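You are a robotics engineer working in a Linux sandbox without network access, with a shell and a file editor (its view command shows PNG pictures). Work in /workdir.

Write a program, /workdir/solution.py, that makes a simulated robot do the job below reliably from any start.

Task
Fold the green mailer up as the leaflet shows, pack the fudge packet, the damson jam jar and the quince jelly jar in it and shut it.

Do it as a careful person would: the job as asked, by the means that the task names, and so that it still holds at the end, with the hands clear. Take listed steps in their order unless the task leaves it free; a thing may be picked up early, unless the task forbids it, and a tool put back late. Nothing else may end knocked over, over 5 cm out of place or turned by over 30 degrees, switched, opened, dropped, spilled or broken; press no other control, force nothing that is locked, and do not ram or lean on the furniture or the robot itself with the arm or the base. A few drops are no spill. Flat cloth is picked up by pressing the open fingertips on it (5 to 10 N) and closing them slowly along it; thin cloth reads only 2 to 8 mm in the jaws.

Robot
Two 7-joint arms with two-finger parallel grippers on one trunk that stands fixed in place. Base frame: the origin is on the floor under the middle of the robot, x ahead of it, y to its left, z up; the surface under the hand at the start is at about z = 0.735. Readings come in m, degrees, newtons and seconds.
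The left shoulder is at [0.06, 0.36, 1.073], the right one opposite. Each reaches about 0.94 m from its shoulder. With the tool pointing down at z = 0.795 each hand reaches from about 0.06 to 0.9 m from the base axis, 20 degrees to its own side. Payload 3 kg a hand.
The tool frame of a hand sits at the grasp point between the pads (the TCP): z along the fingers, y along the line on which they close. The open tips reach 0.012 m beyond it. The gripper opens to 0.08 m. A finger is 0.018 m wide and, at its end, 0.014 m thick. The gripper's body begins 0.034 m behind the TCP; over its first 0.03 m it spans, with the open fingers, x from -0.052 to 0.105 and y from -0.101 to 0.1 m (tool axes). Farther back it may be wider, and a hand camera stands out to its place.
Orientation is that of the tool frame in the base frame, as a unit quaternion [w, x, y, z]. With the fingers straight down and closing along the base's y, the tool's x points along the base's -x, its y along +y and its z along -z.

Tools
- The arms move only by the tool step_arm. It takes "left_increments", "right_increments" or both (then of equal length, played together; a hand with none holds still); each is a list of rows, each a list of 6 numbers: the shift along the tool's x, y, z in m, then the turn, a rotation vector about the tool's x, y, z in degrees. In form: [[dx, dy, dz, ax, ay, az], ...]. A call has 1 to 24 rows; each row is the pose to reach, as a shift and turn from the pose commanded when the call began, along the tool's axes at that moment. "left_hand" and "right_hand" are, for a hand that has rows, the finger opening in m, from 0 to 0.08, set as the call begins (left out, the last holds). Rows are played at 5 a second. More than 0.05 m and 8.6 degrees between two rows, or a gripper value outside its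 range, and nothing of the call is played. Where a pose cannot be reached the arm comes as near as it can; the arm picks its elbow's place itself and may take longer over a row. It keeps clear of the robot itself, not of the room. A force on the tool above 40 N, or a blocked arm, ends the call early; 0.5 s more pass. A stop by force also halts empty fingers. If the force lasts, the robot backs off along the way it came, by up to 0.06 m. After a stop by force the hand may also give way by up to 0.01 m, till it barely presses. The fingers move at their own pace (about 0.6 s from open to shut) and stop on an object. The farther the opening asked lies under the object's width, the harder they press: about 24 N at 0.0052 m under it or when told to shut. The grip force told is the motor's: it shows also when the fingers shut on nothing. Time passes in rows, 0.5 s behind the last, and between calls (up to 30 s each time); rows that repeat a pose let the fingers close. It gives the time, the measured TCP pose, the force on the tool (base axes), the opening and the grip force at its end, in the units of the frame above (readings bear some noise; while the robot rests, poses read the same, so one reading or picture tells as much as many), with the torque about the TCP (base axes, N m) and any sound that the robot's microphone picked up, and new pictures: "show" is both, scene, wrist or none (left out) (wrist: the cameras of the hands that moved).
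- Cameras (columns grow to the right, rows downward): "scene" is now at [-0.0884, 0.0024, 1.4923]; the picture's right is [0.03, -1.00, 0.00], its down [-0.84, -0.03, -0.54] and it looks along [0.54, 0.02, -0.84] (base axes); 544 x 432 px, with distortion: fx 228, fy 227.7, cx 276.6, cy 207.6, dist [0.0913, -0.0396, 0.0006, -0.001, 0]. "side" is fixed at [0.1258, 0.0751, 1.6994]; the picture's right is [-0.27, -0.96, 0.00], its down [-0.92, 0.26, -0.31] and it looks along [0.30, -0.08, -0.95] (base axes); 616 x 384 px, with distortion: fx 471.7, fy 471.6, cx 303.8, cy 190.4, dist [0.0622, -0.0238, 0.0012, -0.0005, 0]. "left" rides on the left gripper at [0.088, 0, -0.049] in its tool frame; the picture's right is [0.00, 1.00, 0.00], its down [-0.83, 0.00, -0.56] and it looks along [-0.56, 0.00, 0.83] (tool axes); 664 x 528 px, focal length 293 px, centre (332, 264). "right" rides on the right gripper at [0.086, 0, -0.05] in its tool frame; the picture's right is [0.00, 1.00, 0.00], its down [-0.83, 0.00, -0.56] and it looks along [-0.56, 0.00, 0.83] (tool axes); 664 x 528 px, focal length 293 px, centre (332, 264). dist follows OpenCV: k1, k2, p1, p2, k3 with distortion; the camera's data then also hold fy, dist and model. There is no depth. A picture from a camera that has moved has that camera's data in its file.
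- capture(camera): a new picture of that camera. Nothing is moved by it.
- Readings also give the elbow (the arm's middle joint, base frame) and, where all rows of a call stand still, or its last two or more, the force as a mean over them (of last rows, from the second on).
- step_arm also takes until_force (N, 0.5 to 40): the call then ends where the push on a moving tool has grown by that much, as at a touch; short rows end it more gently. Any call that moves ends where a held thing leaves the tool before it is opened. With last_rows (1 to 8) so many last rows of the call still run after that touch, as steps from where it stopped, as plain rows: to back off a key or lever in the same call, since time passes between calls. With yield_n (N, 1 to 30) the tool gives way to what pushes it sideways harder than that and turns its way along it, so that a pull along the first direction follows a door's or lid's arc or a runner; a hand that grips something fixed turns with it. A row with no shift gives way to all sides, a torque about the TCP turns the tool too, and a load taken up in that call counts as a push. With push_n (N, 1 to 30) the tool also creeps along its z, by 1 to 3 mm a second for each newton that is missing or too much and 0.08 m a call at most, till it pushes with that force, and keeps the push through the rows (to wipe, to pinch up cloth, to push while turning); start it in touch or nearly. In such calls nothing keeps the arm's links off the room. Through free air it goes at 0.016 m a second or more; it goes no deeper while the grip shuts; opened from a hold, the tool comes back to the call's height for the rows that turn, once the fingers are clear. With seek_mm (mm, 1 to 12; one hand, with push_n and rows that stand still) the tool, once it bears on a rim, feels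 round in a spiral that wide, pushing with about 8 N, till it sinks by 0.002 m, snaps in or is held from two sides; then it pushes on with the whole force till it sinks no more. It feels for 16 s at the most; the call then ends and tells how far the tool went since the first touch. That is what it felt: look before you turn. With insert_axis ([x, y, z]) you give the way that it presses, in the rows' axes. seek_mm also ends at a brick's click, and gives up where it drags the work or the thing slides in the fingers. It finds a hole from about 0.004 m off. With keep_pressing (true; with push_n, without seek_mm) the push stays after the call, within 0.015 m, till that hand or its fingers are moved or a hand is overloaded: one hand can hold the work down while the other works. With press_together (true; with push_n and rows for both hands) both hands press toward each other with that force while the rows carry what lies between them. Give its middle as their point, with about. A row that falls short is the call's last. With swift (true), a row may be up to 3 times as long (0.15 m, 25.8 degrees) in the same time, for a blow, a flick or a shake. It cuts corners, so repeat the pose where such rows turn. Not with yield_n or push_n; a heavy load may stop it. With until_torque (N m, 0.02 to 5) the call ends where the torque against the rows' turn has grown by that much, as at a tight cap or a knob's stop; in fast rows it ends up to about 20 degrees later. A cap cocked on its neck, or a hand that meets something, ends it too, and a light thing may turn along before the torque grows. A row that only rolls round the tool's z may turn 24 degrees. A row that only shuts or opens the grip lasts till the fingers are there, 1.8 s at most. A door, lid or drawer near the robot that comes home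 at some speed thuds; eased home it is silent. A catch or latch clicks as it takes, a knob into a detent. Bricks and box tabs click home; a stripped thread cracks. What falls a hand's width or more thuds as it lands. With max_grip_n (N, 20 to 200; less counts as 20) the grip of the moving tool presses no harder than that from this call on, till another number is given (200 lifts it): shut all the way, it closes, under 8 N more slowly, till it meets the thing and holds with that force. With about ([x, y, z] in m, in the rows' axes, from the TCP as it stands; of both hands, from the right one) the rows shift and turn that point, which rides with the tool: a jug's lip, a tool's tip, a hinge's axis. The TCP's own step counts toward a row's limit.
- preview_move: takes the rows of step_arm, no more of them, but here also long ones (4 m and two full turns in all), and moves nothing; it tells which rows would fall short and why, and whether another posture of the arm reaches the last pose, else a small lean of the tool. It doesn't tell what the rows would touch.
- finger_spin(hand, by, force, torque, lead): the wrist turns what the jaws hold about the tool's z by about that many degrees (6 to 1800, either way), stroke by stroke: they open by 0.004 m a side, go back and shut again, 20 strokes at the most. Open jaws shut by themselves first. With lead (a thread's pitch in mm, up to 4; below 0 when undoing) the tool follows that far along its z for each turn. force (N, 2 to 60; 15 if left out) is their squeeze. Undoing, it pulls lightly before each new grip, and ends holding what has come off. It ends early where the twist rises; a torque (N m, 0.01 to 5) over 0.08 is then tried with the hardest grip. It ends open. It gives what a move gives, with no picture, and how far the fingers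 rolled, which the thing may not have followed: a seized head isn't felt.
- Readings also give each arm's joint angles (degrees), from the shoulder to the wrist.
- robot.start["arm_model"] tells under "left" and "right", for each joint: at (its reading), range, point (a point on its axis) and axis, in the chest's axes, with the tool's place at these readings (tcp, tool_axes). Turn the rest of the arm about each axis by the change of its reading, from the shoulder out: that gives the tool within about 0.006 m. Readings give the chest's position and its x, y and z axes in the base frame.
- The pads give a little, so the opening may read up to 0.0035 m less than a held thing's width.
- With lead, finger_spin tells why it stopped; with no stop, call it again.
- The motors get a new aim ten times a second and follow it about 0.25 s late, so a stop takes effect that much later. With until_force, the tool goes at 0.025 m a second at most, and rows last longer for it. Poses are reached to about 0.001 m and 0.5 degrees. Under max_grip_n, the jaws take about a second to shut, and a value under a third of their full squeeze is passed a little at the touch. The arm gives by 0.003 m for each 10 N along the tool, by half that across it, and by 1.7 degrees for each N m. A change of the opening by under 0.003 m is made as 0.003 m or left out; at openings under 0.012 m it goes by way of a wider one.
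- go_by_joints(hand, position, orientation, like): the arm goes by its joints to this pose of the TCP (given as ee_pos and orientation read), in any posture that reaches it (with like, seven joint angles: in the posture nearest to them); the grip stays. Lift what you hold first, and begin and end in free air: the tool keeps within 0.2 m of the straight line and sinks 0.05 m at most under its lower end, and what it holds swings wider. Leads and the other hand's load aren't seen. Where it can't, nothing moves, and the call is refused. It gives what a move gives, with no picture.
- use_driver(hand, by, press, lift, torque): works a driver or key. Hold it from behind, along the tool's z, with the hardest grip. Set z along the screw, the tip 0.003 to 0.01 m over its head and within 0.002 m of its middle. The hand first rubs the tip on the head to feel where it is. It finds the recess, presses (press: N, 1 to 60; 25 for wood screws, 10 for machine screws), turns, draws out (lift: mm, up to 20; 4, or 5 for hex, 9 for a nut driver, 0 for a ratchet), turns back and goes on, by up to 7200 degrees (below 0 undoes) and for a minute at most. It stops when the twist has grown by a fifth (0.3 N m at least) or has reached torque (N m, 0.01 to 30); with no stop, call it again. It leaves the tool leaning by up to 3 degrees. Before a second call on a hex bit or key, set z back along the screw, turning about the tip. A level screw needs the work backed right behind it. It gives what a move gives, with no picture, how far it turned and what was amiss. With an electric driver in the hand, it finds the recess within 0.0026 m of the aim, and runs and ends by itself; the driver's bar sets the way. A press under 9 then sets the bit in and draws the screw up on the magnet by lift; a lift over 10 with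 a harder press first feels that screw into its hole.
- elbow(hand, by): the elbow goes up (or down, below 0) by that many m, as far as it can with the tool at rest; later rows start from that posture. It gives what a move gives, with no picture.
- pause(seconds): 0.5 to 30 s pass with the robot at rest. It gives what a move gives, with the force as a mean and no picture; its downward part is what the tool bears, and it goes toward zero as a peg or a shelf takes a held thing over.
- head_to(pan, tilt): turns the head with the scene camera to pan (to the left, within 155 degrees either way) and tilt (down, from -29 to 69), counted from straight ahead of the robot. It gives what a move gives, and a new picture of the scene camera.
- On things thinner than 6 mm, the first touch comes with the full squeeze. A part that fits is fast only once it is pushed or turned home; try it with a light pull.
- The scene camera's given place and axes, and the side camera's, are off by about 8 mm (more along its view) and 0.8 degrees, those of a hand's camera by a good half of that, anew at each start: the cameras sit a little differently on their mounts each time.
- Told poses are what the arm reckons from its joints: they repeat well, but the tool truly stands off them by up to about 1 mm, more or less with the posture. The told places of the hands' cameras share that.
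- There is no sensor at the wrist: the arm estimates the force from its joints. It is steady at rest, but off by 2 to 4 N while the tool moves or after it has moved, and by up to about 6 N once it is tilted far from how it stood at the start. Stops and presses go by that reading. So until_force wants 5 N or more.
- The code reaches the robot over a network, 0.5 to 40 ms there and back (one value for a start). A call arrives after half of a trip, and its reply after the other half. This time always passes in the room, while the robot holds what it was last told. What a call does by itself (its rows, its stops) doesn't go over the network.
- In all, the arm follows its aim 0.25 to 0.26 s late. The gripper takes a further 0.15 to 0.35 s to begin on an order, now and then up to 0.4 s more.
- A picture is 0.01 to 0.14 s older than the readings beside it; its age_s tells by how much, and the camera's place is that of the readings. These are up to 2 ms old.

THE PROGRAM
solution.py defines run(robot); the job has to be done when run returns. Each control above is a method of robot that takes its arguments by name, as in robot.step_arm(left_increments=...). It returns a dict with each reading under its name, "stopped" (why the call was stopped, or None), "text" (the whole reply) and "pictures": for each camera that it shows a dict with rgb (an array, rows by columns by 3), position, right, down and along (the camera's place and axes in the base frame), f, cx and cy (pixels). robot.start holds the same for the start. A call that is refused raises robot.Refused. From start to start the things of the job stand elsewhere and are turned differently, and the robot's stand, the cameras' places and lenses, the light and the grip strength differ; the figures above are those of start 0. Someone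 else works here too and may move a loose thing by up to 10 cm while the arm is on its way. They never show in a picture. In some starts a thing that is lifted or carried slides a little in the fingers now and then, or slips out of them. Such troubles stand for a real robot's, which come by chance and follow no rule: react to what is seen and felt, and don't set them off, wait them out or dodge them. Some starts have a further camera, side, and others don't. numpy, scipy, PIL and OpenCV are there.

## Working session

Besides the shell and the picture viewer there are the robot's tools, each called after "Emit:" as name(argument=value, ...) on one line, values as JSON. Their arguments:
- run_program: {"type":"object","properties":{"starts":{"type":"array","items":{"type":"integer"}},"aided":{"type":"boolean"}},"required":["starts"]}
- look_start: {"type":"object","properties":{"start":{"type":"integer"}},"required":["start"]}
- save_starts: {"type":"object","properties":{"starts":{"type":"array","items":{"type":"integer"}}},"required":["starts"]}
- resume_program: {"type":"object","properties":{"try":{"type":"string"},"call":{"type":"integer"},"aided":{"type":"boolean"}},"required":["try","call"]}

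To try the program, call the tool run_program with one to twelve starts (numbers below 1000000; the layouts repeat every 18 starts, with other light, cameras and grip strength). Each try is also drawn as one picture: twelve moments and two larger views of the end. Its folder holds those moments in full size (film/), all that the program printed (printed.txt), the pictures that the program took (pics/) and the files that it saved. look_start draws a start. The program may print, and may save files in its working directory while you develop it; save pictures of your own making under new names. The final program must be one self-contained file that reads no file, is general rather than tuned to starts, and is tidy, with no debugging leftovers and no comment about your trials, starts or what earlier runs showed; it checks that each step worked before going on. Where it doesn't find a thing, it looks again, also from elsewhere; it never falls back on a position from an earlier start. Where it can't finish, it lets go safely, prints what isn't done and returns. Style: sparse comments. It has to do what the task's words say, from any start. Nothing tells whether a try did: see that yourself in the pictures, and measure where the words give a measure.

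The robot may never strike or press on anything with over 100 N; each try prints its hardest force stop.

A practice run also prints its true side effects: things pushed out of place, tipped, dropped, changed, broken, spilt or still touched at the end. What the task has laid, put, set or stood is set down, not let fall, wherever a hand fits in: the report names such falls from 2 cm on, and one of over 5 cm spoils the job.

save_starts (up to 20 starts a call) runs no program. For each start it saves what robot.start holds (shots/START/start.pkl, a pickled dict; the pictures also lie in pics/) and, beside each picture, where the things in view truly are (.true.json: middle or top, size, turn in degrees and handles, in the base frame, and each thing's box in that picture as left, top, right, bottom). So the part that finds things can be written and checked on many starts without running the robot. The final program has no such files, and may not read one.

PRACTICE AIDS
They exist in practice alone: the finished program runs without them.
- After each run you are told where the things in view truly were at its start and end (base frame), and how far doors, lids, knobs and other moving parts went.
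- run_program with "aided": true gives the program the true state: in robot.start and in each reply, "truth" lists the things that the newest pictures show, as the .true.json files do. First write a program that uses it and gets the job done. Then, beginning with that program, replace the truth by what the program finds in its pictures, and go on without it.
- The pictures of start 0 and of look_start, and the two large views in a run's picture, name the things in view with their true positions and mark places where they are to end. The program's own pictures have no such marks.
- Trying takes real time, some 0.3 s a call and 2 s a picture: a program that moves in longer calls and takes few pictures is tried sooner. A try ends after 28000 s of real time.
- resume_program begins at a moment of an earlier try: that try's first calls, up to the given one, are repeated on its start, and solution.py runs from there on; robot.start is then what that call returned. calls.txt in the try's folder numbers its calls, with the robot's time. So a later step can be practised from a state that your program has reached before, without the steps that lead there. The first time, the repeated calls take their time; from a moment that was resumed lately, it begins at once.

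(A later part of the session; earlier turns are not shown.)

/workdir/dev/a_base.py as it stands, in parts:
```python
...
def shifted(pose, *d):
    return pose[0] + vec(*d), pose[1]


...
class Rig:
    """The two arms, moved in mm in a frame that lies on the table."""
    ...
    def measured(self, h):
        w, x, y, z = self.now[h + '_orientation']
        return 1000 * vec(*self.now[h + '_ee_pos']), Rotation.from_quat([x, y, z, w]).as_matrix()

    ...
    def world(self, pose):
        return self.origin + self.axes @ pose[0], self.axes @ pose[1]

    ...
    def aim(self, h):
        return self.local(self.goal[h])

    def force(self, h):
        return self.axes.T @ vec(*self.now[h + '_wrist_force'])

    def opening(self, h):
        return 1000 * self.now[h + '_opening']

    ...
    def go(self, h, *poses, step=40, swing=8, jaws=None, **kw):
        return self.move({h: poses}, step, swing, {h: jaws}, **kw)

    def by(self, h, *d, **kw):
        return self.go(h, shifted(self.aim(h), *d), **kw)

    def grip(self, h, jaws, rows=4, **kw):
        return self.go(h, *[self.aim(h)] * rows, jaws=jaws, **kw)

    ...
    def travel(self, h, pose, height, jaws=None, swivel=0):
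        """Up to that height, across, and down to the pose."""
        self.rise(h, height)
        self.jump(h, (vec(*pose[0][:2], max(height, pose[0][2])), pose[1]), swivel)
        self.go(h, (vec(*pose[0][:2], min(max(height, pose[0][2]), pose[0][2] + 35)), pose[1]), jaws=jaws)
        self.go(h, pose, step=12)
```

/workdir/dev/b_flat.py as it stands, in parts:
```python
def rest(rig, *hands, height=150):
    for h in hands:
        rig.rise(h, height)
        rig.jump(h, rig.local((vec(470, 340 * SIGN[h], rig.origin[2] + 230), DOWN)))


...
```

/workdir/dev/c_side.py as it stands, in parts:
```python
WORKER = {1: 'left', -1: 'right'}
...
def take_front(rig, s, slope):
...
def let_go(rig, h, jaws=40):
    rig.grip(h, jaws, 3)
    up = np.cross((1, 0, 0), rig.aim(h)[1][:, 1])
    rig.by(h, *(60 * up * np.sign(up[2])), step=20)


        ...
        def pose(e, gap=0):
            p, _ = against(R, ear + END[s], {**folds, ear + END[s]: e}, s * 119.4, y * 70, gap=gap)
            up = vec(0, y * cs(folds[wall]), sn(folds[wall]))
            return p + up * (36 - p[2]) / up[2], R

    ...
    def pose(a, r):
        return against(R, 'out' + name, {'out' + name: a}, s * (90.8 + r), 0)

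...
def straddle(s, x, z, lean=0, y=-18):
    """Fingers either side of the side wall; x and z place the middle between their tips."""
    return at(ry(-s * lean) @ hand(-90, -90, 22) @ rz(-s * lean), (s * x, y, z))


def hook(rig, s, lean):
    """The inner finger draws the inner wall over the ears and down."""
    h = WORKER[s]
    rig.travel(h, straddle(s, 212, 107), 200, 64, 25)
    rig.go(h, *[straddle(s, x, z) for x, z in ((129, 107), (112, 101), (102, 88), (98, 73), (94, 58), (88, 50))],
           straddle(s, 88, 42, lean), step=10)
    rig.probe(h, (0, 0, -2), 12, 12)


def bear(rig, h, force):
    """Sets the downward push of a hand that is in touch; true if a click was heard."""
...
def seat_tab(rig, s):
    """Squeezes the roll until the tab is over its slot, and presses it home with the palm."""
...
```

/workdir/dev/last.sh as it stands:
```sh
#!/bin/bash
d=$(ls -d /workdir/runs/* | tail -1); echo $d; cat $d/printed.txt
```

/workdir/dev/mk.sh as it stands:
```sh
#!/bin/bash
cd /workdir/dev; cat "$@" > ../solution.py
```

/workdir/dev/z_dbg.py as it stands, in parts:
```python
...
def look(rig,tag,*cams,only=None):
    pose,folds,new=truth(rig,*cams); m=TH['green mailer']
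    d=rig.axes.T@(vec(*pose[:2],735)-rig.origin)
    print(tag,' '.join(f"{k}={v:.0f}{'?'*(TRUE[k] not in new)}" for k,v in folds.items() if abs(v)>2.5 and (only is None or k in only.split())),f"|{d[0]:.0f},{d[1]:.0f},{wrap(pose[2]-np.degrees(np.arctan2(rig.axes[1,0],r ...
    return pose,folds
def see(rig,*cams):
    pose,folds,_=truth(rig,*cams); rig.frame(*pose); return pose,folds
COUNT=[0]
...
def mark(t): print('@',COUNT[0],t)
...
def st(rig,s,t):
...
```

Emit:
resume_program(try="081_start4", call=264, aided=true)

```text
start 4: the program ran to its end; ended at 439 s after 54 calls; force stops 0; side effects: treat fudge broken; treat box left roll is still touched; picture: runs/094_start4/film.png
truly, at the start (base frame, m): green mailer middle [0.458, 0.042, 0.736], turned 40.0 degrees; fudge packet middle [0.344, -0.242, 0.744], turned 117.0 degrees; green mailer inside top [0.455, 0.046, 0.738], turned 40.0 degrees; damson jam jar middle [0.414, 0.286, 0.755], turned -87.0 degrees; quince jelly jar middle [0.563, 0.285, 0.755], turned -8.0 degrees; green mailer left front ear middle [0.424, -0.088, 0.736], turned to -0.0 degrees (shut 90.0, open 0.0); green mailer left outer wall middle [0.363, -0.036, 0.736], turned to -0.0 degrees (shut 90.0, open 0.0); green mailer left wall top middle [0.336, -0.058, 0.736], turned to -0.0 degrees (shut 90.0, open 0.0); green mailer left inner wall middle [0.31, -0.079, 0.736], turned to -0.0 degrees (shut 90.0, open 0.0); green mailer front wall middle [0.509, -0.019, 0.736], turned to 0.0 degrees (shut 90.0, open 0.0); green mailer right inner wall middle [0.605, 0.164, 0.736], turned to -0.0 degrees (shut 90.0, open 0.0); green mailer left back ear middle [0.324, 0.034, 0.736], turned to 0.0 degrees (shut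 90.0, open 0.0); green mailer right wall top middle [0.579, 0.143, 0.736], turned to -0.0 degrees (shut 90.0, open 0.0); green mailer right lid wing middle [0.435, 0.23, 0.736], turned to 0.0 degrees (shut 90.0, open 0.0); green mailer right back ear middle [0.491, 0.173, 0.736], turned to 0.0 degrees (shut 90.0, open 0.0); green mailer back wall middle [0.406, 0.105, 0.736], turned to -0.0 degrees (shut 90.0, open 0.0)
truly, at the end (base frame, m): green mailer middle [0.466, -0.001, 0.739], turned 91.0 degrees; fudge packet middle [0.42, -0.44, 0.744], turned -180.0 degrees; green mailer inside top [0.462, -0.001, 0.74], turned 91.0 degrees; damson jam jar middle [0.381, 0.47, 0.755], turned -87.0 degrees; quince jelly jar middle [0.5, 0.47, 0.755], turned -8.0 degrees; green mailer left front ear middle [0.502, -0.087, 0.77], turned to 90.3 degrees (shut 90.0, open 0.0); green mailer left inner wall middle [0.469, -0.085, 0.772], turned to 101.2 degrees (shut 90.0, open 0.0); green mailer left outer wall middle [0.469, -0.092, 0.77], turned to 89.7 degrees (shut 90.0, open 0.0); green mailer left wall top middle [0.471, -0.088, 0.802], turned to 78.0 degrees (shut 90.0, open 0.0); green mailer left back ear middle [0.436, -0.089, 0.773], turned to 90.3 degrees (shut 90.0, open 0.0); green mailer front wall middle [0.521, 0.001, 0.767], turned to 80.0 degrees (shut 90.0, open 0.0); green mailer left lid wing middle [0.405, -0.105, 0.85], turned to 0.0 degrees (shut 90.0, open 0.0); green mailer back wall middle [0.413, -0.002, 0.772], turned to 80.1 degrees (shut 90.0, open 0.0); green mailer lid middle [0.403, -0.003, 0.85], turned to 0.1 degrees (shut 90.0, open 0.0); green mailer right front ear middle [0.498, 0.088, 0.77], turned to 87.2 degrees (shut 90.0, open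 0.0); green mailer right back ear middle [0.431, 0.089, 0.773], turned to 80.7 degrees (shut 90.0, open 0.0)
truly, parts that move: green mailer left front ear turns from 90 (shut) to 0 (open) degrees: -0 at the start, -0 to 156.1 on the way, 90.3 at the end; green mailer left outer wall turns from 90 (shut) to 0 (open) degrees: -0 at the start, -0.3 to 112.2 on the way, 89.7 at the end; green mailer left wall top turns from 90 (shut) to 0 (open) degrees: -0 at the start, -0.1 to 78 on the way, 78 at the end; green mailer left inner wall turns from 90 (shut) to 0 (open) degrees: -0 at the start, -0 to 109.5 on the way, 101.2 at the end; green mailer front wall turns from 90 (shut) to 0 (open) degrees: 0 at the start, -14.4 to 104.9 on the way, 80 at the end; green mailer right inner wall turns from 90 (shut) to 0 (open) degrees: -0 at the start, -0 to 7.4 on the way, 1.1 at the end; green mailer left back ear turns from 90 (shut) to 0 (open) degrees: 0 at the start, 0 to 135.8 on the way, 90.3 at the end; green mailer right wall top turns from 90 (shut) to 0 (open) degrees: -0 at the start, -0.1 to 8.2 on the way, 0.1 at the end
19 f80 b80 l0 o89.1 t77.6 tab=72.48,3.5 g=1.0 op19.0 [-86. -19.  41.] [ 1. -3. 11.] [-0.07  0.12  0.11] box-1,1,0.4 
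9 f80 b80 l0 o89.6 t70.8 tab=79.87,3.1 g=19.1 op12.4 [-87. -19.  41.] [ 1. -2. 12.] [-0.35  0.11  0.05] box0,-2,-1.3 
ease f80 b80 l0 o89.6 t70.7 tab=79.98,3.1 g=18.9 op12.3 [-87. -19.  41.] [ 0. -2. 12.] [-0.37  0.11  0.03] box0,-2,-1.5 
ease f80 b80 l0 o89.6 t70.4 tab=80.55,3.1 g=18.1 op12.0 [-87. -18.  42.] [-1. -0. 11.] [-0.22  0.28  0.  ] box0,-2,-1.6 
ease f80 b80 l0 o89.8 t70.2 tab=82.89,3.0 g=13.4 op10.9 [-87. -18.  42.] [-1. -1. 10.] [-0.2   0.26 -0.01] box1,-3,-2.1 
ease f80 b80 l0 o89.9 t70.6 tab=84.55,2.9 g=6.7 op10.2 [-88. -18.  42.] [-1. -1.  8.] [-0.14  0.14 -0.09] box1,-2,-1.9 
ease f80 b80 l0 o89.9 t70.6 tab=84.55,2.9 g=6.4 op10.2 [-88. -18.  42.] [-1. -1.  8.] [-0.16  0.17 -0.08] box1,-2,-1.9 
ease f80 b80 l0 o89.9 t70.6 tab=84.55,2.9 g=6.5 op10.2 [-88. -18.  42.] [-1. -1.  8.] [-0.15  0.18 -0.06] box1,-2,-1.9 
32 f80 b80 l0 o89.9 t73.6 tab=84.44,2.5 g=6.8 op10.4 [-87. -18.  41.] [-4.  5. 30.] [-0.37  0.33 -0.12] box1,-2,-2.0 
open f80 b80 l0 o89.8 t71.7 tab=83.28,2.8 g=0.0 op17.7 [-88. -18.  41.] [ 0. -1.  2.] [ 0.25  0.21 -0.01] box0,1,-0.0 
end f80 b80 l0 o89.7 t78.0 tab=83.31,2.1 g=0.0 op17.7 [-87. -21.  40.] [-2.  1. 32.] [-0.83 -0.01 -0.06] box1,-0,0.3 
@ 318 seated
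```

```bash
cd /workdir/dev; ./last.sh
```

```text
/workdir/runs/094_start4
19 f80 b80 l0 o89.1 t77.6 tab=72.48,3.5 g=1.0 op19.0 [-86. -19.  41.] [ 1. -3. 11.] [-0.07  0.12  0.11] box-1,1,0.4 
9 f80 b80 l0 o89.6 t70.8 tab=79.87,3.1 g=19.1 op12.4 [-87. -19.  41.] [ 1. -2. 12.] [-0.35  0.11  0.05] box0,-2,-1.3 
ease f80 b80 l0 o89.6 t70.7 tab=79.98,3.1 g=18.9 op12.3 [-87. -19.  41.] [ 0. -2. 12.] [-0.37  0.11  0.03] box0,-2,-1.5 
ease f80 b80 l0 o89.6 t70.4 tab=80.55,3.1 g=18.1 op12.0 [-87. -18.  42.] [-1. -0. 11.] [-0.22  0.28  0.  ] box0,-2,-1.6 
ease f80 b80 l0 o89.8 t70.2 tab=82.89,3.0 g=13.4 op10.9 [-87. -18.  42.] [-1. -1. 10.] [-0.2   0.26 -0.01] box1,-3,-2.1 
ease f80 b80 l0 o89.9 t70.6 tab=84.55,2.9 g=6.7 op10.2 [-88. -18.  42.] [-1. -1.  8.] [-0.14  0.14 -0.09] box1,-2,-1.9 
ease f80 b80 l0 o89.9 t70.6 tab=84.55,2.9 g=6.4 op10.2 [-88. -18.  42.] [-1. -1.  8.] [-0.16  0.17 -0.08] box1,-2,-1.9 
ease f80 b80 l0 o89.9 t70.6 tab=84.55,2.9 g=6.5 op10.2 [-88. -18.  42.] [-1. -1.  8.] [-0.15  0.18 -0.06] box1,-2,-1.9 
32 f80 b80 l0 o89.9 t73.6 tab=84.44,2.5 g=6.8 op10.4 [-87. -18.  41.] [-4.  5. 30.] [-0.37  0.33 -0.12] box1,-2,-2.0 
open f80 b80 l0 o89.8 t71.7 tab=83.28,2.8 g=0.0 op17.7 [-88. -18.  41.] [ 0. -1.  2.] [ 0.25  0.21 -0.01] box0,1,-0.0 
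end f80 b80 l0 o89.7 t78.0 tab=83.31,2.1 g=0.0 op17.7 [-87. -21.  40.] [-2.  1. 32.] [-0.83 -0.01 -0.06] box1,-0,0.3 
@ 318 seated
```

```bash
cd /workdir/dev; cat > m7.py <<'EOF'
def run(robot):
    rig=Rig(robot); COUNT[0]=318; s=-1; A,B=WORKER[s],WORKER[-s]; _,f=see(rig,"left","right","scene")
    rig.by(A,0,0,13,step=2); st(rig,s,'up')
    rig.by(A,0,22,0,step=8); st(rig,s,'back')
    bear(rig,A,15); st(rig,s,'15')
    ok=bear(rig,A,24); st(rig,s,'24')
    ok=ok or bear(rig,A,32); st(rig,s,'32'); mark('seated')
    if not ok: return
    rig.grip(A,30); rig.by(A,0,-30,75,step=15); rest(rig,A); _,f=see(rig,'left','right','scene'); st(rig,s,'free'); mark('one')
    s=1; A,B=B,A
    take_front(rig,s,f['front']); _,f=see(rig,'left','right','scene'); st(rig,s,'held'); mark('held')
    hook(rig,s,0); print(); st(rig,s,'hooked'); mark('hooked')
    let_go(rig,B,26); rest(rig,B); rig.grip(A,26); bear(rig,A,20); st(rig,s,'P'); mark('P')
    ok=seat_tab(rig,s); mark('seated')
    rig.grip(A,30); rig.by(A,0,-30,75,step=15); rest(rig,A); look(rig,'done','left','right','scene'); mark('two')
EOF
./mk.sh a_base.py z_dbg.py b_flat.py c_side.py m7.py
```

```text
(no output)
```

Emit:
resume_program(try="094_start4", call=318, aided=true)

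```text
start 4: the program ran to its end; ended at 524 s after 130 calls; force stops 0; side effects: treat fudge broken; picture: runs/095_start4/film.png
truly, at the start (base frame, m): green mailer middle [0.458, 0.042, 0.736], turned 40.0 degrees; fudge packet middle [0.344, -0.242, 0.744], turned 117.0 degrees; green mailer inside top [0.455, 0.046, 0.738], turned 40.0 degrees; damson jam jar middle [0.414, 0.286, 0.755], turned -87.0 degrees; quince jelly jar middle [0.563, 0.285, 0.755], turned -8.0 degrees; green mailer left front ear middle [0.424, -0.088, 0.736], turned to -0.0 degrees (shut 90.0, open 0.0); green mailer left outer wall middle [0.363, -0.036, 0.736], turned to -0.0 degrees (shut 90.0, open 0.0); green mailer left wall top middle [0.336, -0.058, 0.736], turned to -0.0 degrees (shut 90.0, open 0.0); green mailer left inner wall middle [0.31, -0.079, 0.736], turned to -0.0 degrees (shut 90.0, open 0.0); green mailer front wall middle [0.509, -0.019, 0.736], turned to 0.0 degrees (shut 90.0, open 0.0); green mailer right inner wall middle [0.605, 0.164, 0.736], turned to -0.0 degrees (shut 90.0, open 0.0); green mailer left back ear middle [0.324, 0.034, 0.736], turned to 0.0 degrees (shut 90.0, open 0.0); green mailer right wall top middle [0.579, 0.143, 0.736], turned to -0.0 degrees (shut 90.0, open 0.0); green mailer right lid wing middle [0.435, 0.23, 0.736], turned to 0.0 degrees (shut 90.0, open 0.0); green mailer right back ear middle [0.491, 0.173, 0.736], turned to 0.0 degrees (shut 90.0, open 0.0); green mailer back wall middle [0.406, 0.105, 0.736], turned to -0.0 degrees (shut 90.0, open 0.0)
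truly, at the end (base frame, m): green mailer middle [0.512, 0.322, 0.785], turned -144.0 degrees; fudge packet middle [0.42, -0.44, 0.744], turned -180.0 degrees; green mailer inside top [0.513, 0.321, 0.782], turned -144.0 degrees; damson jam jar middle [0.381, 0.47, 0.755], turned -87.0 degrees; quince jelly jar middle [0.5, 0.47, 0.755], turned -8.0 degrees; green mailer front wall middle [0.53, 0.298, 0.837], turned to 87.4 degrees (shut 90.0, open 0.0); green mailer right front ear middle [0.459, 0.246, 0.815], turned to 88.7 degrees (shut 90.0, open 0.0); green mailer right outer wall middle [0.445, 0.237, 0.786], turned to 64.7 degrees (shut 90.0, open 0.0); green mailer right inner wall middle [0.485, 0.217, 0.788], turned to 47.2 degrees (shut 90.0, open 0.0); green mailer left outer wall middle [0.604, 0.35, 0.786], turned to 89.6 degrees (shut 90.0, open 0.0); green mailer right wall top middle [0.455, 0.205, 0.787], turned to 57.6 degrees (shut 90.0, open 0.0); green mailer right back ear middle [0.459, 0.244, 0.758], turned to 86.5 degrees (shut 90.0, open 0.0); green mailer back wall middle [0.532, 0.295, 0.736], turned to 88.2 degrees (shut 90.0, open 0.0); green mailer lid middle [0.579, 0.232, 0.737], turned to 0.3 degrees (shut 90.0, open 0.0); green mailer right lid wing middle [0.496, 0.171, 0.737], turned to 0.9 degrees (shut 90.0, open 0.0); green mailer left lid wing middle [0.661, 0.293, 0.737], turned to 0.9 degrees (shut 90.0, open 0.0)
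truly, parts that move: green mailer left front ear turns from 90 (shut) to 0 (open) degrees: -0 at the start, -0 to 90.4 on the way, 89.4 at the end; green mailer left outer wall turns from 90 (shut) to 0 (open) degrees: -0 at the start, -0 to 90 on the way, 89.6 at the end; green mailer left wall top turns from 90 (shut) to 0 (open) degrees: -0 at the start, -0 to 82.2 on the way, 82.1 at the end; green mailer left inner wall turns from 90 (shut) to 0 (open) degrees: -0 at the start, -0 to 109.5 on the way, 104.1 at the end; green mailer front wall turns from 90 (shut) to 0 (open) degrees: 0 at the start, 0 to 87.4 on the way, 87.4 at the end; green mailer right inner wall turns from 90 (shut) to 0 (open) degrees: -0 at the start, -0 to 82.1 on the way, 47.2 at the end; green mailer left back ear turns from 90 (shut) to 0 (open) degrees: 0 at the start, 0 to 0 on the way, 0 at the end; green mailer right wall top turns from 90 (shut) to 0 (open) degrees: -0 at the start, -0 to 99.4 on the way, 57.6 at the end
.1  0.27 0.06] box0,2,-0.2 
back f80 b80 l0 o89.7 t75.1 tab=83.39,2.4 g=0.1 op17.7 [-88.   7.  42.] [ 1. -2.  2.] [0.35 0.14 0.1 ] box-0,3,-0.4 
15 f80 b80 l0 o89.9 t75.1 tab=83.39,2.4 g=0.1 op17.7 [-88.   6.  41.] [ 0.  3. 14.] [-0.21  0.07  0.09] box0,3,-0.4 
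24 f80 b80 l0 o89.7 t75.1 tab=83.39,2.4 g=0.0 op17.7 [-88.   6.  40.] [ 0.  6. 24.] [-0.58  0.05  0.11] box0,2,-0.3 
32 f81 b81 l0 o89.7 t75.1 tab=83.39,2.4 g=0.0 CLICK op17.7 [-88.   5.  40.] [-0.  5. 27.] [-0.59  0.06  0.15] box0,2,-0.3 heard: click
@ 345 seated
free f81 b87 l0 o89.6 t79.8 tab=88.51,2.0 g=0.1 op29.7 [-340.    3.  230.] [2. 0. 1.] [-0.03  0.47  0.08] box0,0,0.0 
@ 355 one
held f87 b88 l0 o58.1 t0.1 tab=160.42,115.7 g=0.2 op55.9 [343.  -7. 230.] [0. 0. 2.] [-0.11 -0.02 -0.18] box0,1,0.4 
@ 367 held
   probe -0.3   probe -0.2   probe -0.6   probe -0.7   probe -0.5   probe 0.5   probe 1.5   probe 6.0   probe 11.2   probe 16.0
hooked f87 b88 l0 o90.4 t98.9 tab=50.41,8.9 g=0.6 op64.0 [ 88. -24.  38.] [-1.  3. 18.] [-0.58 -0.01  0.03] box-0,0,-0.1 
@ 385 hooked
P f87 b88 l-0 o89.0 t98.0 tab=61.88,4.2 g=0.4 op26.2 [ 88. -26.  37.] [-0. -1. 20.] [-0.73 -0.18  0.05] box8,3,-0.7 
@ 395 P
19 f87 b88 l-0 o90.1 t87.3 tab=66.33,3.4 g=17.3 op21.5 [ 88. -24.  37.] [ 0. -2. 10.] [-0.74  0.09  0.02] box7,2,0.2 
9 f87 b88 l-0 o89.8 t86.9 tab=67.10,3.4 g=33.8 op20.8 [ 89. -24.  37.] [ 2. -2. 11.] [-0.68  0.17  0.03] box7,3,0.3 
ease f87 b88 l-0 o89.4 t86.9 tab=67.54,3.4 g=32.3 op20.5 [ 89. -24.  38.] [ 1. -0.  9.] [-0.58  0.04  0.03] box7,2,0.4 
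ease f87 b88 l-0 o89.4 t86.9 tab=67.65,3.4 g=33.0 op20.5 [ 89. -24.  38.] [ 1. -0. 10.] [-0.59  0.03  0.03] box7,2,0.4 
ease f87 b88 l-0 o89.2 t86.8 tab=68.08,3.4 g=31.6 op20.4 [ 89. -24.  38.] [-0. -0.  6.] [-0.57  0.11  0.13] box6,2,0.5 
ease f87 b88 l-0 o89.1 t86.8 tab=68.09,3.4 g=32.0 op20.2 [ 89. -24.  38.] [-0. -0.  6.] [-0.58  0.12  0.12] box6,2,0.5 
ease f87 b88 l-0 o89.1 t86.0 tab=68.53,3.4 g=30.1 op19.9 [ 89. -23.  38.] [-0.  0.  4.] [-0.53  0.08  0.16] box6,3,0.8 
32 f87 b88 l-0 o89.2 t85.5 tab=68.64,3.4 g=30.5 op19.8 [ 89. -23.  37.] [ 5.  9. 30.] [-0.67  0.06  0.13] box6,3,0.8 
open f87 b88 l-0 o89.0 t84.9 tab=69.19,3.4 g=11.6 op19.6 [ 89. -23.  38.] [0. 1. 3.] [-0.3   0.05  0.15] box6,3,0.9 
end f87 b88 l-0 o89.2 t84.4 tab=69.19,3.3 g=11.9 op19.7 [ 88. -24.  38.] [ 6.  8. 32.] [-0.44  0.11  0.11] box5,2,0.8 
@ 441 seated
done front=87 back=88 fearL=89? outL=90 topL=82 inL=104? fearR=89 bearR=86 outR=65 topR=58 inR=47 |289,-74,124.9 t88
@ 448 two
```

```bash
cd /workdir/dev; ./last.sh
```

```text
/workdir/runs/095_start4
up f80 b80 l0 o89.7 t75.6 tab=83.26,2.4 g=0.0 op17.7 [-88. -16.  42.] [1. 0. 3.] [0.1  0.27 0.06] box0,2,-0.2 
back f80 b80 l0 o89.7 t75.1 tab=83.39,2.4 g=0.1 op17.7 [-88.   7.  42.] [ 1. -2.  2.] [0.35 0.14 0.1 ] box-0,3,-0.4 
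15 f80 b80 l0 o89.9 t75.1 tab=83.39,2.4 g=0.1 op17.7 [-88.   6.  41.] [ 0.  3. 14.] [-0.21  0.07  0.09] box0,3,-0.4 
24 f80 b80 l0 o89.7 t75.1 tab=83.39,2.4 g=0.0 op17.7 [-88.   6.  40.] [ 0.  6. 24.] [-0.58  0.05  0.11] box0,2,-0.3 
32 f81 b81 l0 o89.7 t75.1 tab=83.39,2.4 g=0.0 CLICK op17.7 [-88.   5.  40.] [-0.  5. 27.] [-0.59  0.06  0.15] box0,2,-0.3 heard: click
@ 345 seated
free f81 b87 l0 o89.6 t79.8 tab=88.51,2.0 g=0.1 op29.7 [-340.    3.  230.] [2. 0. 1.] [-0.03  0.47  0.08] box0,0,0.0 
@ 355 one
held f87 b88 l0 o58.1 t0.1 tab=160.42,115.7 g=0.2 op55.9 [343.  -7. 230.] [0. 0. 2.] [-0.11 -0.02 -0.18] box0,1,0.4 
@ 367 held
   probe -0.3   probe -0.2   probe -0.6   probe -0.7   probe -0.5   probe 0.5   probe 1.5   probe 6.0   probe 11.2   probe 16.0
hooked f87 b88 l0 o90.4 t98.9 tab=50.41,8.9 g=0.6 op64.0 [ 88. -24.  38.] [-1.  3. 18.] [-0.58 -0.01  0.03] box-0,0,-0.1 
@ 385 hooked
P f87 b88 l-0 o89.0 t98.0 tab=61.88,4.2 g=0.4 op26.2 [ 88. -26.  37.] [-0. -1. 20.] [-0.73 -0.18  0.05] box8,3,-0.7 
@ 395 P
19 f87 b88 l-0 o90.1 t87.3 tab=66.33,3.4 g=17.3 op21.5 [ 88. -24.  37.] [ 0. -2. 10.] [-0.74  0.09  0.02] box7,2,0.2 
9 f87 b88 l-0 o89.8 t86.9 tab=67.10,3.4 g=33.8 op20.8 [ 89. -24.  37.] [ 2. -2. 11.] [-0.68  0.17  0.03] box7,3,0.3 
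ease f87 b88 l-0 o89.4 t86.9 tab=67.54,3.4 g=32.3 op20.5 [ 89. -24.  38.] [ 1. -0.  9.] [-0.58  0.04  0.03] box7,2,0.4 
ease f87 b88 l-0 o89.4 t86.9 tab=67.65,3.4 g=33.0 op20.5 [ 89. -24.  38.] [ 1. -0. 10.] [-0.59  0.03  0.03] box7,2,0.4 
ease f87 b88 l-0 o89.2 t86.8 tab=68.08,3.4 g=31.6 op20.4 [ 89. -24.  38.] [-0. -0.  6.] [-0.57  0.11  0.13] box6,2,0.5 
ease f87 b88 l-0 o89.1 t86.8 tab=68.09,3.4 g=32.0 op20.2 [ 89. -24.  38.] [-0. -0.  6.] [-0.58  0.12  0.12] box6,2,0.5 
ease f87 b88 l-0 o89.1 t86.0 tab=68.53,3.4 g=30.1 op19.9 [ 89. -23.  38.] [-0.  0.  4.] [-0.53  0.08  0.16] box6,3,0.8 
32 f87 b88 l-0 o89.2 t85.5 tab=68.64,3.4 g=30.5 op19.8 [ 89. -23.  37.] [ 5.  9. 30.] [-0.67  0.06  0.13] box6,3,0.8 
open f87 b88 l-0 o89.0 t84.9 tab=69.19,3.4 g=11.6 op19.6 [ 89. -23.  38.] [0. 1. 3.] [-0.3   0.05  0.15] box6,3,0.9 
end f87 b88 l-0 o89.2 t84.4 tab=69.19,3.3 g=11.9 op19.7 [ 88. -24.  38.] [ 6.  8. 32.] [-0.44  0.11  0.11] box5,2,0.8 
@ 441 seated
done front=87 back=88 fearL=89? outL=90 topL=82 inL=104? fearR=89 bearR=86 outR=65 topR=58 inR=47 |289,-74,124.9 t88
@ 448 two
```

```bash
cd /workdir/dev; python3 - <<'EOF'
t=open('c_side.py').read()
i=t.index("def hook")
t=t[:i]+'''def hook(rig, s, last):
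    """The inner finger draws the inner wall over the ears and down."""
    h = WORKER[s]
    rig.travel(h, straddle(s, 212, 107), 200, 64, 25)
    rig.go(h, *[straddle(s, x, z) for x, z in ((129, 107), (112, 101), (102, 88), (98, 73), (94, 58), (88, 50))],
           last, step=10)


def bear(rig, h, force):
    """Sets the downward push of a hand that is in touch; true if a click was heard."""
    for _ in range(9):
        miss = force - np.linalg.norm(rig.force(h))
        if abs(miss) < 1.5:
            break
        rig.by(h, 0, 0, -np.clip(miss / 3.3, -4, 3), step=1)
        if 'click' in rig.heard:
            return True
    return False


def sweep_tab(rig, s):
    """Squeezes the roll while the palm keeps its top down, easing off until the tab slides over its slot."""
    h = WORKER[s]
    bear(rig, h, 13)
    rig.grip(h, 19)
    bear(rig, h, 10); st(rig,s,'19')
    rig.grip(h, 9); st(rig,s,'9')
    for _ in range(8):
        if rig.opening(h) < 10.4 or rig.force(h)[2] < 5:
            break
        rig.by(h, 0, 0, .5); st(rig,s,'ease')


def press_tab(rig, s):
    """The palm starts the tab in its slot, the jaws let go, and the palm presses it home."""
    h = WORKER[s]
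    clicked = bear(rig, h, 32); st(rig,s,'32')
    rig.grip(h, 18, 6); st(rig,s,'open')
    rig.goal[h] = rig.measured(h)
    clicked = clicked or 'click' in rig.heard or bear(rig, h, 32); st(rig,s,'again')
    if not clicked:
        rig.goal[h], wanted = rig.aim(h), rig.pose(h)
        rig.goal[h] = rig.world(rig.goal[h])
        rig.go(h, shifted(wanted, 0, 0, 4), step=2)
        rig.by(h, 0, 22, 0, step=8)
        clicked = bear(rig, h, 33); st(rig,s,'further back')
    return clicked
'''
t=t.replace('''        rig.goal[h], wanted = rig.aim(h), rig.pose(h)
        rig.goal[h] = rig.world(rig.goal[h])
        rig.go(h, shifted(wanted, 0, 0, 4), step=2)
''','''        rig.go(h, shifted(rig.pose(h), 0, 0, 4), step=2)
''')
open('c_side.py','w').write(t)
EOF
cat > m7.py <<'EOF'
def run(robot):
    rig=Rig(robot); COUNT[0]=367; s=1; A,B=WORKER[s],WORKER[-s]; _,f=see(rig,"left","right","scene")
    hook(rig,s,straddle(s,87.5,34,0,-8)); st(rig,s,'hooked'); look(rig,'',A,'scene'); mark('hooked')
    rig.grip(A,26); st(rig,s,'26')
    let_go(rig,B,26); rest(rig,B); rig.grip(A,9.3); st(rig,s,'9'); mark('clamped')
    ok=press_tab(rig,s); mark('seated')
    if not ok: return
    rig.grip(A,40); rig.by(A,0,-30,75,step=15); rest(rig,A); look(rig,'done','left','right','scene'); mark('two')
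EOF
./mk.sh a_base.py z_dbg.py b_flat.py c_side.py m7.py
```

```text
(no output)
```

Emit:
resume_program(try="095_start4", call=367, aided=true)

```text
start 4: the program ran to its end; ended at 504 s after 47 calls; force stops 0; side effects: treat fudge broken; treat box right side is still touched; treat box right inner is still touched; treat box right roll is still touched; picture: runs/096_start4/film.png
truly, at the start (base frame, m): green mailer middle [0.458, 0.042, 0.736], turned 40.0 degrees; fudge packet middle [0.344, -0.242, 0.744], turned 117.0 degrees; green mailer inside top [0.455, 0.046, 0.738], turned 40.0 degrees; damson jam jar middle [0.414, 0.286, 0.755], turned -87.0 degrees; quince jelly jar middle [0.563, 0.285, 0.755], turned -8.0 degrees; green mailer left front ear middle [0.424, -0.088, 0.736], turned to -0.0 degrees (shut 90.0, open 0.0); green mailer left outer wall middle [0.363, -0.036, 0.736], turned to -0.0 degrees (shut 90.0, open 0.0); green mailer left wall top middle [0.336, -0.058, 0.736], turned to -0.0 degrees (shut 90.0, open 0.0); green mailer left inner wall middle [0.31, -0.079, 0.736], turned to -0.0 degrees (shut 90.0, open 0.0); green mailer front wall middle [0.509, -0.019, 0.736], turned to 0.0 degrees (shut 90.0, open 0.0); green mailer right inner wall middle [0.605, 0.164, 0.736], turned to -0.0 degrees (shut 90.0, open 0.0); green mailer left back ear middle [0.324, 0.034, 0.736], turned to 0.0 degrees (shut 90.0, open 0.0); green mailer right wall top middle [0.579, 0.143, 0.736], turned to -0.0 degrees (shut 90.0, open 0.0); green mailer right lid wing middle [0.435, 0.23, 0.736], turned to 0.0 degrees (shut 90.0, open 0.0); green mailer right back ear middle [0.491, 0.173, 0.736], turned to 0.0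 degrees (shut 90.0, open 0.0); green mailer back wall middle [0.406, 0.105, 0.736], turned to -0.0 degrees (shut 90.0, open 0.0)
truly, at the end (base frame, m): green mailer middle [0.452, -0.001, 0.736], turned 93.0 degrees; fudge packet middle [0.42, -0.44, 0.744], turned -180.0 degrees; damson jam jar middle [0.381, 0.47, 0.755], turned -87.0 degrees; quince jelly jar middle [0.5, 0.47, 0.755], turned -8.0 degrees; green mailer right inner wall middle [0.448, 0.077, 0.77], turned to 84.6 degrees (shut 90.0, open 0.0); green mailer right front ear middle [0.476, 0.088, 0.767], turned to 89.3 degrees (shut 90.0, open 0.0); green mailer right outer wall middle [0.447, 0.09, 0.768], turned to 89.0 degrees (shut 90.0, open 0.0); green mailer right wall top middle [0.447, 0.087, 0.8], turned to 82.9 degrees (shut 90.0, open 0.0); green mailer right back ear middle [0.419, 0.085, 0.767], turned to 89.3 degrees (shut 90.0, open 0.0); green mailer front wall middle [0.503, 0.001, 0.768], turned to 87.3 degrees (shut 90.0, open 0.0); green mailer right lid wing middle [0.394, 0.098, 0.846], turned to 1.3 degrees (shut 90.0, open 0.0); green mailer back wall middle [0.402, -0.004, 0.768], turned to 87.9 degrees (shut 90.0, open 0.0); green mailer lid middle [0.399, -0.004, 0.847], turned to -0.2 degrees (shut 90.0, open 0.0); green mailer left inner wall middle [0.457, -0.085, 0.77], turned to 97.8 degrees (shut 90.0, open 0.0); green mailer left wall top middle [0.457, -0.089, 0.8], turned to 81.5 degrees (shut 90.0, open 0.0); green mailer left outer wall middle [0.457, -0.092, 0.768], turned to 89.6 degrees (shut 90.0, open 0.0)
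truly, parts that move: green mailer left front ear turns from 90 (shut) to 0 (open) degrees: -0 at the start, -0 to 90.4 on the way, 89.4 at the end; green mailer left outer wall turns from 90 (shut) to 0 (open) degrees: -0 at the start, -0 to 89.9 on the way, 89.6 at the end; green mailer left wall top turns from 90 (shut) to 0 (open) degrees: -0 at the start, -0 to 81.5 on the way, 81.5 at the end; green mailer left inner wall turns from 90 (shut) to 0 (open) degrees: -0 at the start, -0 to 104.3 on the way, 97.8 at the end; green mailer front wall turns from 90 (shut) to 0 (open) degrees: 0 at the start, 0 to 87.3 on the way, 87.3 at the end; green mailer right inner wall turns from 90 (shut) to 0 (open) degrees: -0 at the start, -0 to 111.8 on the way, 84.6 at the end; green mailer left back ear turns from 90 (shut) to 0 (open) degrees: 0 at the start, 0 to 0 on the way, 0 at the end; green mailer right wall top turns from 90 (shut) to 0 (open) degrees: -0 at the start, -0 to 99.2 on the way, 82.9 at the end
hooked f87 b80 l0 o90.3 t99.2 tab=45.89,12.0 g=0.8 op64.0 [ 87. -13.  46.] [-2. -1.  2.] [-0.18 -0.18  0.18] box-0,2,-0.5 
 front=87 back=80 fearL=89 outL=90 topL=82 inL=98 fearR=90 bearR=90 outR=90 topR=99 inR=44 |-0,2,-0.5 t6
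@ 379 hooked
26 f87 b80 l0 o89.1 t92.8 tab=65.62,3.4 g=2.0 op26.7 [ 86. -12.  46.] [-5. -0.  1.] [-0.01 -0.05  0.01] box1,1,-0.8 
  MSG stopped in row 4 (left hand): the held thing left the tool; the commanded pose is now the measured one
  l p=[ 87 -12 45] F=[-2 0 0] o=9 q=[  5  33  24 122  -3  47 -147]
  r p=[-337  11 230] F=[ 0 -1 1] o=26 q=[ 2 -14  0 152  0 42  2]
9 f87 b88 l-0 o90.0 t68.2 tab=84.53,3.1 g=33.9 op9.1 [ 87. -12.  45.] [-2. -0.  0.] [-0.19 -0.27  0.09] box-0,0,-0.1 stopped in row 4 (left hand): the held thing left the tool; the commanded pose is now the measured one
@ 391 clamped
32 f87 b88 l-0 o90.3 t68.7 tab=84.50,3.0 g=34.2 op9.2 [ 87. -13.  45.] [ 2.  8. 32.] [-0.18 -0.23  0.21] box-1,-0,-0.1 
open f87 b88 l-0 o89.0 t69.4 tab=70.17,5.0 g=0.8 op18.4 [ 87. -13.  44.] [-2.  0.  0.] [-0.18 -0.19  0.04] box3,-1,0.5 
again f87 b88 l-0 o89.0 t82.9 tab=70.30,3.3 g=6.8 op18.8 [ 86. -14.  40.] [ 3.  6. 31.] [-0.69 -0.25  0.16] box2,-2,0.7 
further back f87 b88 l-0 o89.0 t82.9 tab=70.30,3.3 g=5.7 op18.6 [86.  5. 39.] [ 4.  1. 32.] [-0.61 -0.22  0.  ] box2,17,1.2 
@ 414 seated
```

```bash
cd /workdir/dev; ./last.sh
```

```text
/workdir/runs/096_start4
hooked f87 b80 l0 o90.3 t99.2 tab=45.89,12.0 g=0.8 op64.0 [ 87. -13.  46.] [-2. -1.  2.] [-0.18 -0.18  0.18] box-0,2,-0.5 
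 front=87 back=80 fearL=89 outL=90 topL=82 inL=98 fearR=90 bearR=90 outR=90 topR=99 inR=44 |-0,2,-0.5 t6
@ 379 hooked
26 f87 b80 l0 o89.1 t92.8 tab=65.62,3.4 g=2.0 op26.7 [ 86. -12.  46.] [-5. -0.  1.] [-0.01 -0.05  0.01] box1,1,-0.8 
  MSG stopped in row 4 (left hand): the held thing left the tool; the commanded pose is now the measured one
  l p=[ 87 -12 45] F=[-2 0 0] o=9 q=[  5  33  24 122  -3  47 -147]
  r p=[-337  11 230] F=[ 0 -1 1] o=26 q=[ 2 -14  0 152  0 42  2]
9 f87 b88 l-0 o90.0 t68.2 tab=84.53,3.1 g=33.9 op9.1 [ 87. -12.  45.] [-2. -0.  0.] [-0.19 -0.27  0.09] box-0,0,-0.1 stopped in row 4 (left hand): the held thing left the tool; the commanded pose is now the measured one
@ 391 clamped
32 f87 b88 l-0 o90.3 t68.7 tab=84.50,3.0 g=34.2 op9.2 [ 87. -13.  45.] [ 2.  8. 32.] [-0.18 -0.23  0.21] box-1,-0,-0.1 
open f87 b88 l-0 o89.0 t69.4 tab=70.17,5.0 g=0.8 op18.4 [ 87. -13.  44.] [-2.  0.  0.] [-0.18 -0.19  0.04] box3,-1,0.5 
again f87 b88 l-0 o89.0 t82.9 tab=70.30,3.3 g=6.8 op18.8 [ 86. -14.  40.] [ 3.  6. 31.] [-0.69 -0.25  0.16] box2,-2,0.7 
further back f87 b88 l-0 o89.0 t82.9 tab=70.30,3.3 g=5.7 op18.6 [86.  5. 39.] [ 4.  1. 32.] [-0.61 -0.22  0.  ] box2,17,1.2 
@ 414 seated
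```

```bash
cd /workdir/runs/096_start4; ls pics | head -30 | tr '\n' ' '; python3 -c "
from PIL import Image
import glob
fs=sorted(glob.glob('pics/*.png'))[3:6]
print(fs)
ims=[Image.open(f).convert('RGB') for f in fs]
W=sum(i.width for i in ims);H=max(i.height for i in ims)
o=Image.new('RGB',(W,H));x=0
for i in ims:o.paste(i,(x,0));x+=i.width
o.resize((W*3//4,H*3//4)).save('/tmp/v.png')"
```

```text
404_scene.json 404_scene.png 405_left.json 405_left.png 406_right.json 406_right.png 407_scene.json 407_scene.png 412_left.json 412_left.png 413_right.json 413_right.png 414_scene.json 414_scene.png 415_left.json 415_left.png 416_scene.json 416_scene.png 418_left.json 418_left.png 419_right.json 419_right.png 420_scene.json 420_scene.png 426_left.json 426_left.png 427_right.json 427_right.png 428_scene.json 428_scene.png ['pics/407_scene.png', 'pics/412_left.png', 'pics/413_right.png']
```

View /tmp/v.png

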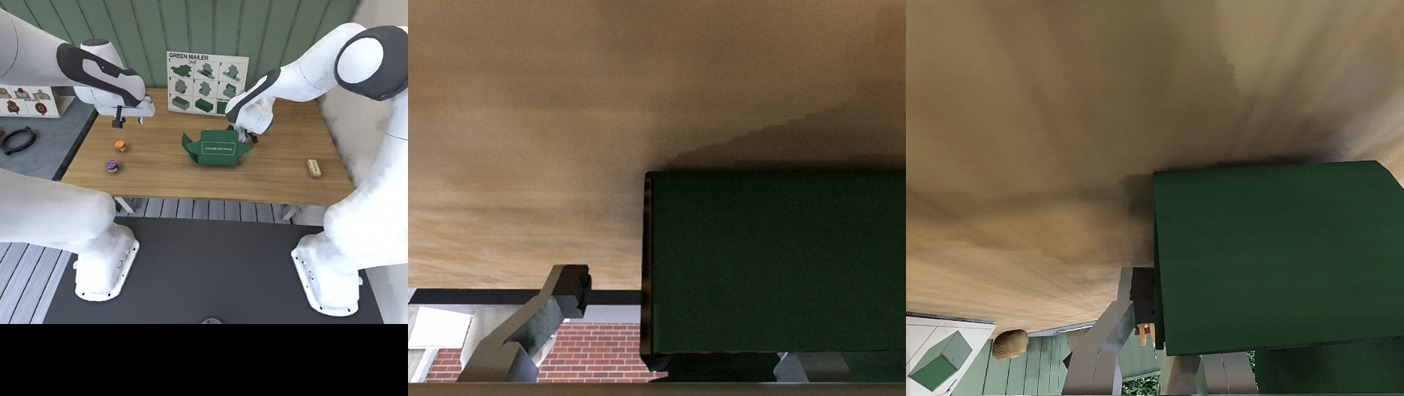

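```bash
cd /workdir/dev; sed -i "s/:.1f}\",h)\$/:.1f}\",'T%s'%TH['green mailer']['tilt'],h)/" z_dbg.py; grep -c "'T%s'" z_dbg.py; cat > m7.py <<'EOF'
def run(robot):
    rig=Rig(robot); COUNT[0]=367; s=1; A,B=WORKER[s],WORKER[-s]; _,f=see(rig,"left","right","scene")
    hook(rig,s,straddle(s,87.5,36,0,-18)); st(rig,s,'hooked'); mark('hooked')
    rig.grip(A,26); st(rig,s,'26')
    let_go(rig,B,26); rest(rig,B); rig.grip(A,19); st(rig,s,'19'); rig.grip(A,13.5); st(rig,s,'13')
    rig.by(A,0,0,-4,step=2); st(rig,s,'down'); rig.grip(A,9.5); st(rig,s,'9'); mark('clamped')
    ok=press_tab(rig,s); mark('seated')
    if not ok: return
    rig.grip(A,40); rig.by(A,0,-30,75,step=15); rest(rig,A); look(rig,'done','left','right','scene'); mark('two')
EOF
./mk.sh a_base.py z_dbg.py b_flat.py c_side.py m7.py
```

```text
1
```

Emit:
resume_program(try="095_start4", call=367, aided=true)

```text
start 4: the program ran to its end; ended at 511 s after 61 calls; force stops 0; side effects: treat fudge broken; treat box right roll is still touched; picture: runs/097_start4/film.png
truly, at the start (base frame, m): green mailer middle [0.458, 0.042, 0.736], turned 40.0 degrees; fudge packet middle [0.344, -0.242, 0.744], turned 117.0 degrees; green mailer inside top [0.455, 0.046, 0.738], turned 40.0 degrees; damson jam jar middle [0.414, 0.286, 0.755], turned -87.0 degrees; quince jelly jar middle [0.563, 0.285, 0.755], turned -8.0 degrees; green mailer left front ear middle [0.424, -0.088, 0.736], turned to -0.0 degrees (shut 90.0, open 0.0); green mailer left outer wall middle [0.363, -0.036, 0.736], turned to -0.0 degrees (shut 90.0, open 0.0); green mailer left wall top middle [0.336, -0.058, 0.736], turned to -0.0 degrees (shut 90.0, open 0.0); green mailer left inner wall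 middle [0.31, -0.079, 0.736], turned to -0.0 degrees (shut 90.0, open 0.0); green mailer front wall middle [0.509, -0.019, 0.736], turned to 0.0 degrees (shut 90.0, open 0.0); green mailer right inner wall middle [0.605, 0.164, 0.736], turned to -0.0 degrees (shut 90.0, open 0.0); green mailer left back ear middle [0.324, 0.034, 0.736], turned to 0.0 degrees (shut 90.0, open 0.0); green mailer right wall top middle [0.579, 0.143, 0.736], turned to -0.0 degrees (shut 90.0, open 0.0); green mailer right lid wing middle [0.435, 0.23, 0.736], turned to 0.0 degrees (shut 90.0, open 0.0); green mailer right back ear middle [0.491, 0.173, 0.736], turned to 0.0 degrees (shut 90.0, open 0.0); green mailer back wall middle [0.406, 0.105, 0.736], turned to -0.0 degrees (shut 90.0, open 0.0)
truly, at the end (base frame, m): green mailer middle [0.455, -0.005, 0.736], turned 92.0 degrees; fudge packet middle [0.42, -0.44, 0.744], turned -180.0 degrees; damson jam jar middle [0.381, 0.47, 0.755], turned -87.0 degrees; quince jelly jar middle [0.5, 0.47, 0.755], turned -8.0 degrees; green mailer right front ear middle [0.48, 0.084, 0.767], turned to 89.6 degrees (shut 90.0, open 0.0); green mailer right inner wall middle [0.452, 0.079, 0.771], turned to 107.6 degrees (shut 90.0, open 0.0); green mailer right outer wall middle [0.451, 0.086, 0.768], turned to 90.0 degrees (shut 90.0, open 0.0); green mailer right wall top middle [0.452, 0.083, 0.801], turned to 70.7 degrees (shut 90.0, open 0.0); green mailer right back ear middle [0.423, 0.082, 0.767], turned to 89.5 degrees (shut 90.0, open 0.0); green mailer front wall middle [0.505, -0.003, 0.768], turned to 87.4 degrees (shut 90.0, open 0.0); green mailer right lid wing middle [0.398, 0.096, 0.846], turned to 1.3 degrees (shut 90.0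, open 0.0); green mailer back wall middle [0.405, -0.007, 0.768], turned to 87.9 degrees (shut 90.0, open 0.0); green mailer lid middle [0.402, -0.007, 0.847], turned to -0.2 degrees (shut 90.0, open 0.0); green mailer left wall top middle [0.458, -0.092, 0.8], turned to 81.4 degrees (shut 90.0, open 0.0); green mailer left outer wall middle [0.458, -0.096, 0.768], turned to 89.6 degrees (shut 90.0, open 0.0); green mailer tuck flap middle [0.399, -0.007, 0.922], turned to 0.1 degrees (shut 90.0, open 0.0)
truly, parts that move: green mailer left front ear turns from 90 (shut) to 0 (open) degrees: -0 at the start, -0 to 89.4 on the way, 89.4 at the end; green mailer left outer wall turns from 90 (shut) to 0 (open) degrees: -0 at the start, -0 to 89.6 on the way, 89.6 at the end; green mailer left wall top turns from 90 (shut) to 0 (open) degrees: -0 at the start, -0 to 81.4 on the way, 81.4 at the end; green mailer left inner wall turns from 90 (shut) to 0 (open) degrees: -0 at the start, -0 to -0 on the way, -0 at the end; green mailer front wall turns from 90 (shut) to 0 (open) degrees: 0 at the start, 0 to 87.4 on the way, 87.4 at the end; green mailer right inner wall turns from 90 (shut) to 0 (open) degrees: -0 at the start, -0 to 110 on the way, 107.6 at the end; green mailer left back ear turns from 90 (shut) to 0 (open) degrees: 0 at the start, 0 to 0 on the way, 0 at the end; green mailer right wall top turns from 90 (shut) to 0 (open) degrees: -0 at the start, -0 to 99.3 on the way, 70.7 at the end
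hooked f87 b88 l0 o90.4 t99.3 tab=43.67,13.6 g=0.2 op64.0 [ 87. -22.  48.] [-2.  1.  3.] [-0.27 -0.09  0.19] box0,2,-0.4 T6 
@ 377 hooked
26 f87 b88 l0 o89.1 t97.7 tab=63.65,3.5 g=2.5 op26.6 [ 86. -22.  48.] [-5.  1.  1.] [-0.22 -0.2   0.12] box2,2,-0.6 T6 
19 f87 b88 l-0 o88.9 t83.7 tab=66.85,4.2 g=1.2 op19.2 [ 87. -22.  47.] [-1.  0.  1.] [-0.21 -0.13  0.03] box3,1,0.4 T0 
  MSG stopped in row 3 (left hand): the held thing left the tool; the commanded pose is now the measured one
  l p=[ 88 -22 48] F=[-1 1 2] o=14 q=[  5  34  24 120  -3  48 -148]
  r p=[-337  10 230] F=[ 2 -1 2] o=26 q=[ 3 -14  0 152  0 42  2]
13 f87 b88 l-0 o89.9 t73.7 tab=75.32,3.2 g=5.0 op13.8 [ 88. -22.  48.] [-1.  1.  2.] [-0.15  0.08  0.08] box2,1,0.2 T0 stopped in row 3 (left hand): the held thing left the tool; the commanded pose is now the measured one
  MSG stopped in row 2 (left hand): the held thing left the tool; the commanded pose is now the measured one
  l p=[ 88 -23 47] F=[-1 0 1] o=14 q=[  5  34  24 120  -3  48 -148]
  r p=[-337  10 230] F=[ 1 -2 2] o=26 q=[ 3 -14  0 152  0 42  2]
down f87 b88 l-0 o89.6 t73.7 tab=75.77,3.2 g=4.5 op13.6 [ 88. -23.  47.] [-1.  0.  1.] [-0.21  0.03  0.03] box2,1,0.2 T0 stopped in row 2 (left hand): the held thing left the tool; the commanded pose is now the measured one
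  MSG stopped in row 4 (left hand): the held thing left the tool; the commanded pose is now the measured one
  l p=[ 88 -23 47] F=[-1 0 1] o=12 q=[  5  34  24 120  -3  48 -148]
  r p=[-337  10 230] F=[ 1 -2 2] o=26 q=[ 3 -14  0 152  0 42  2]
9 f87 b88 l-0 o89.7 t70.3 tab=81.56,3.0 g=2.4 op11.6 [ 88. -23.  47.] [-1.  0.  1.] [-0.18 -0.18  0.14] box1,1,0.4 T0 stopped in row 4 (left hand): the held thing left the tool; the commanded pose is now the measured one
@ 401 clamped
32 f87 b88 l-0 o90.2 t71.1 tab=84.52,2.8 g=35.9 op9.2 [ 87. -23.  44.] [ 3.  9. 30.] [-0.64 -0.31  0.24] box-0,0,0.5 T0 
open f87 b88 l-0 o89.8 t69.7 tab=83.03,3.0 g=0.1 op18.1 [ 87. -23.  44.] [-0.  1.  2.] [-0.28 -0.03  0.15] box-0,-0,0.5 T0 
again f87 b88 l-0 o90.2 t70.3 tab=82.88,2.9 g=0.0 op18.1 [ 86. -28.  39.] [ 1.  1. 32.] [-0.77  0.23  0.29] box-1,-3,0.3 T3 
further back f87 b88 l-0 o90.0 t70.7 tab=82.54,2.9 g=0.0 op18.1 [ 85. -10.  39.] [ 2. -1. 34.] [-0.63 -0.21  0.01] box-2,15,0.4 T0 
@ 428 seated
```

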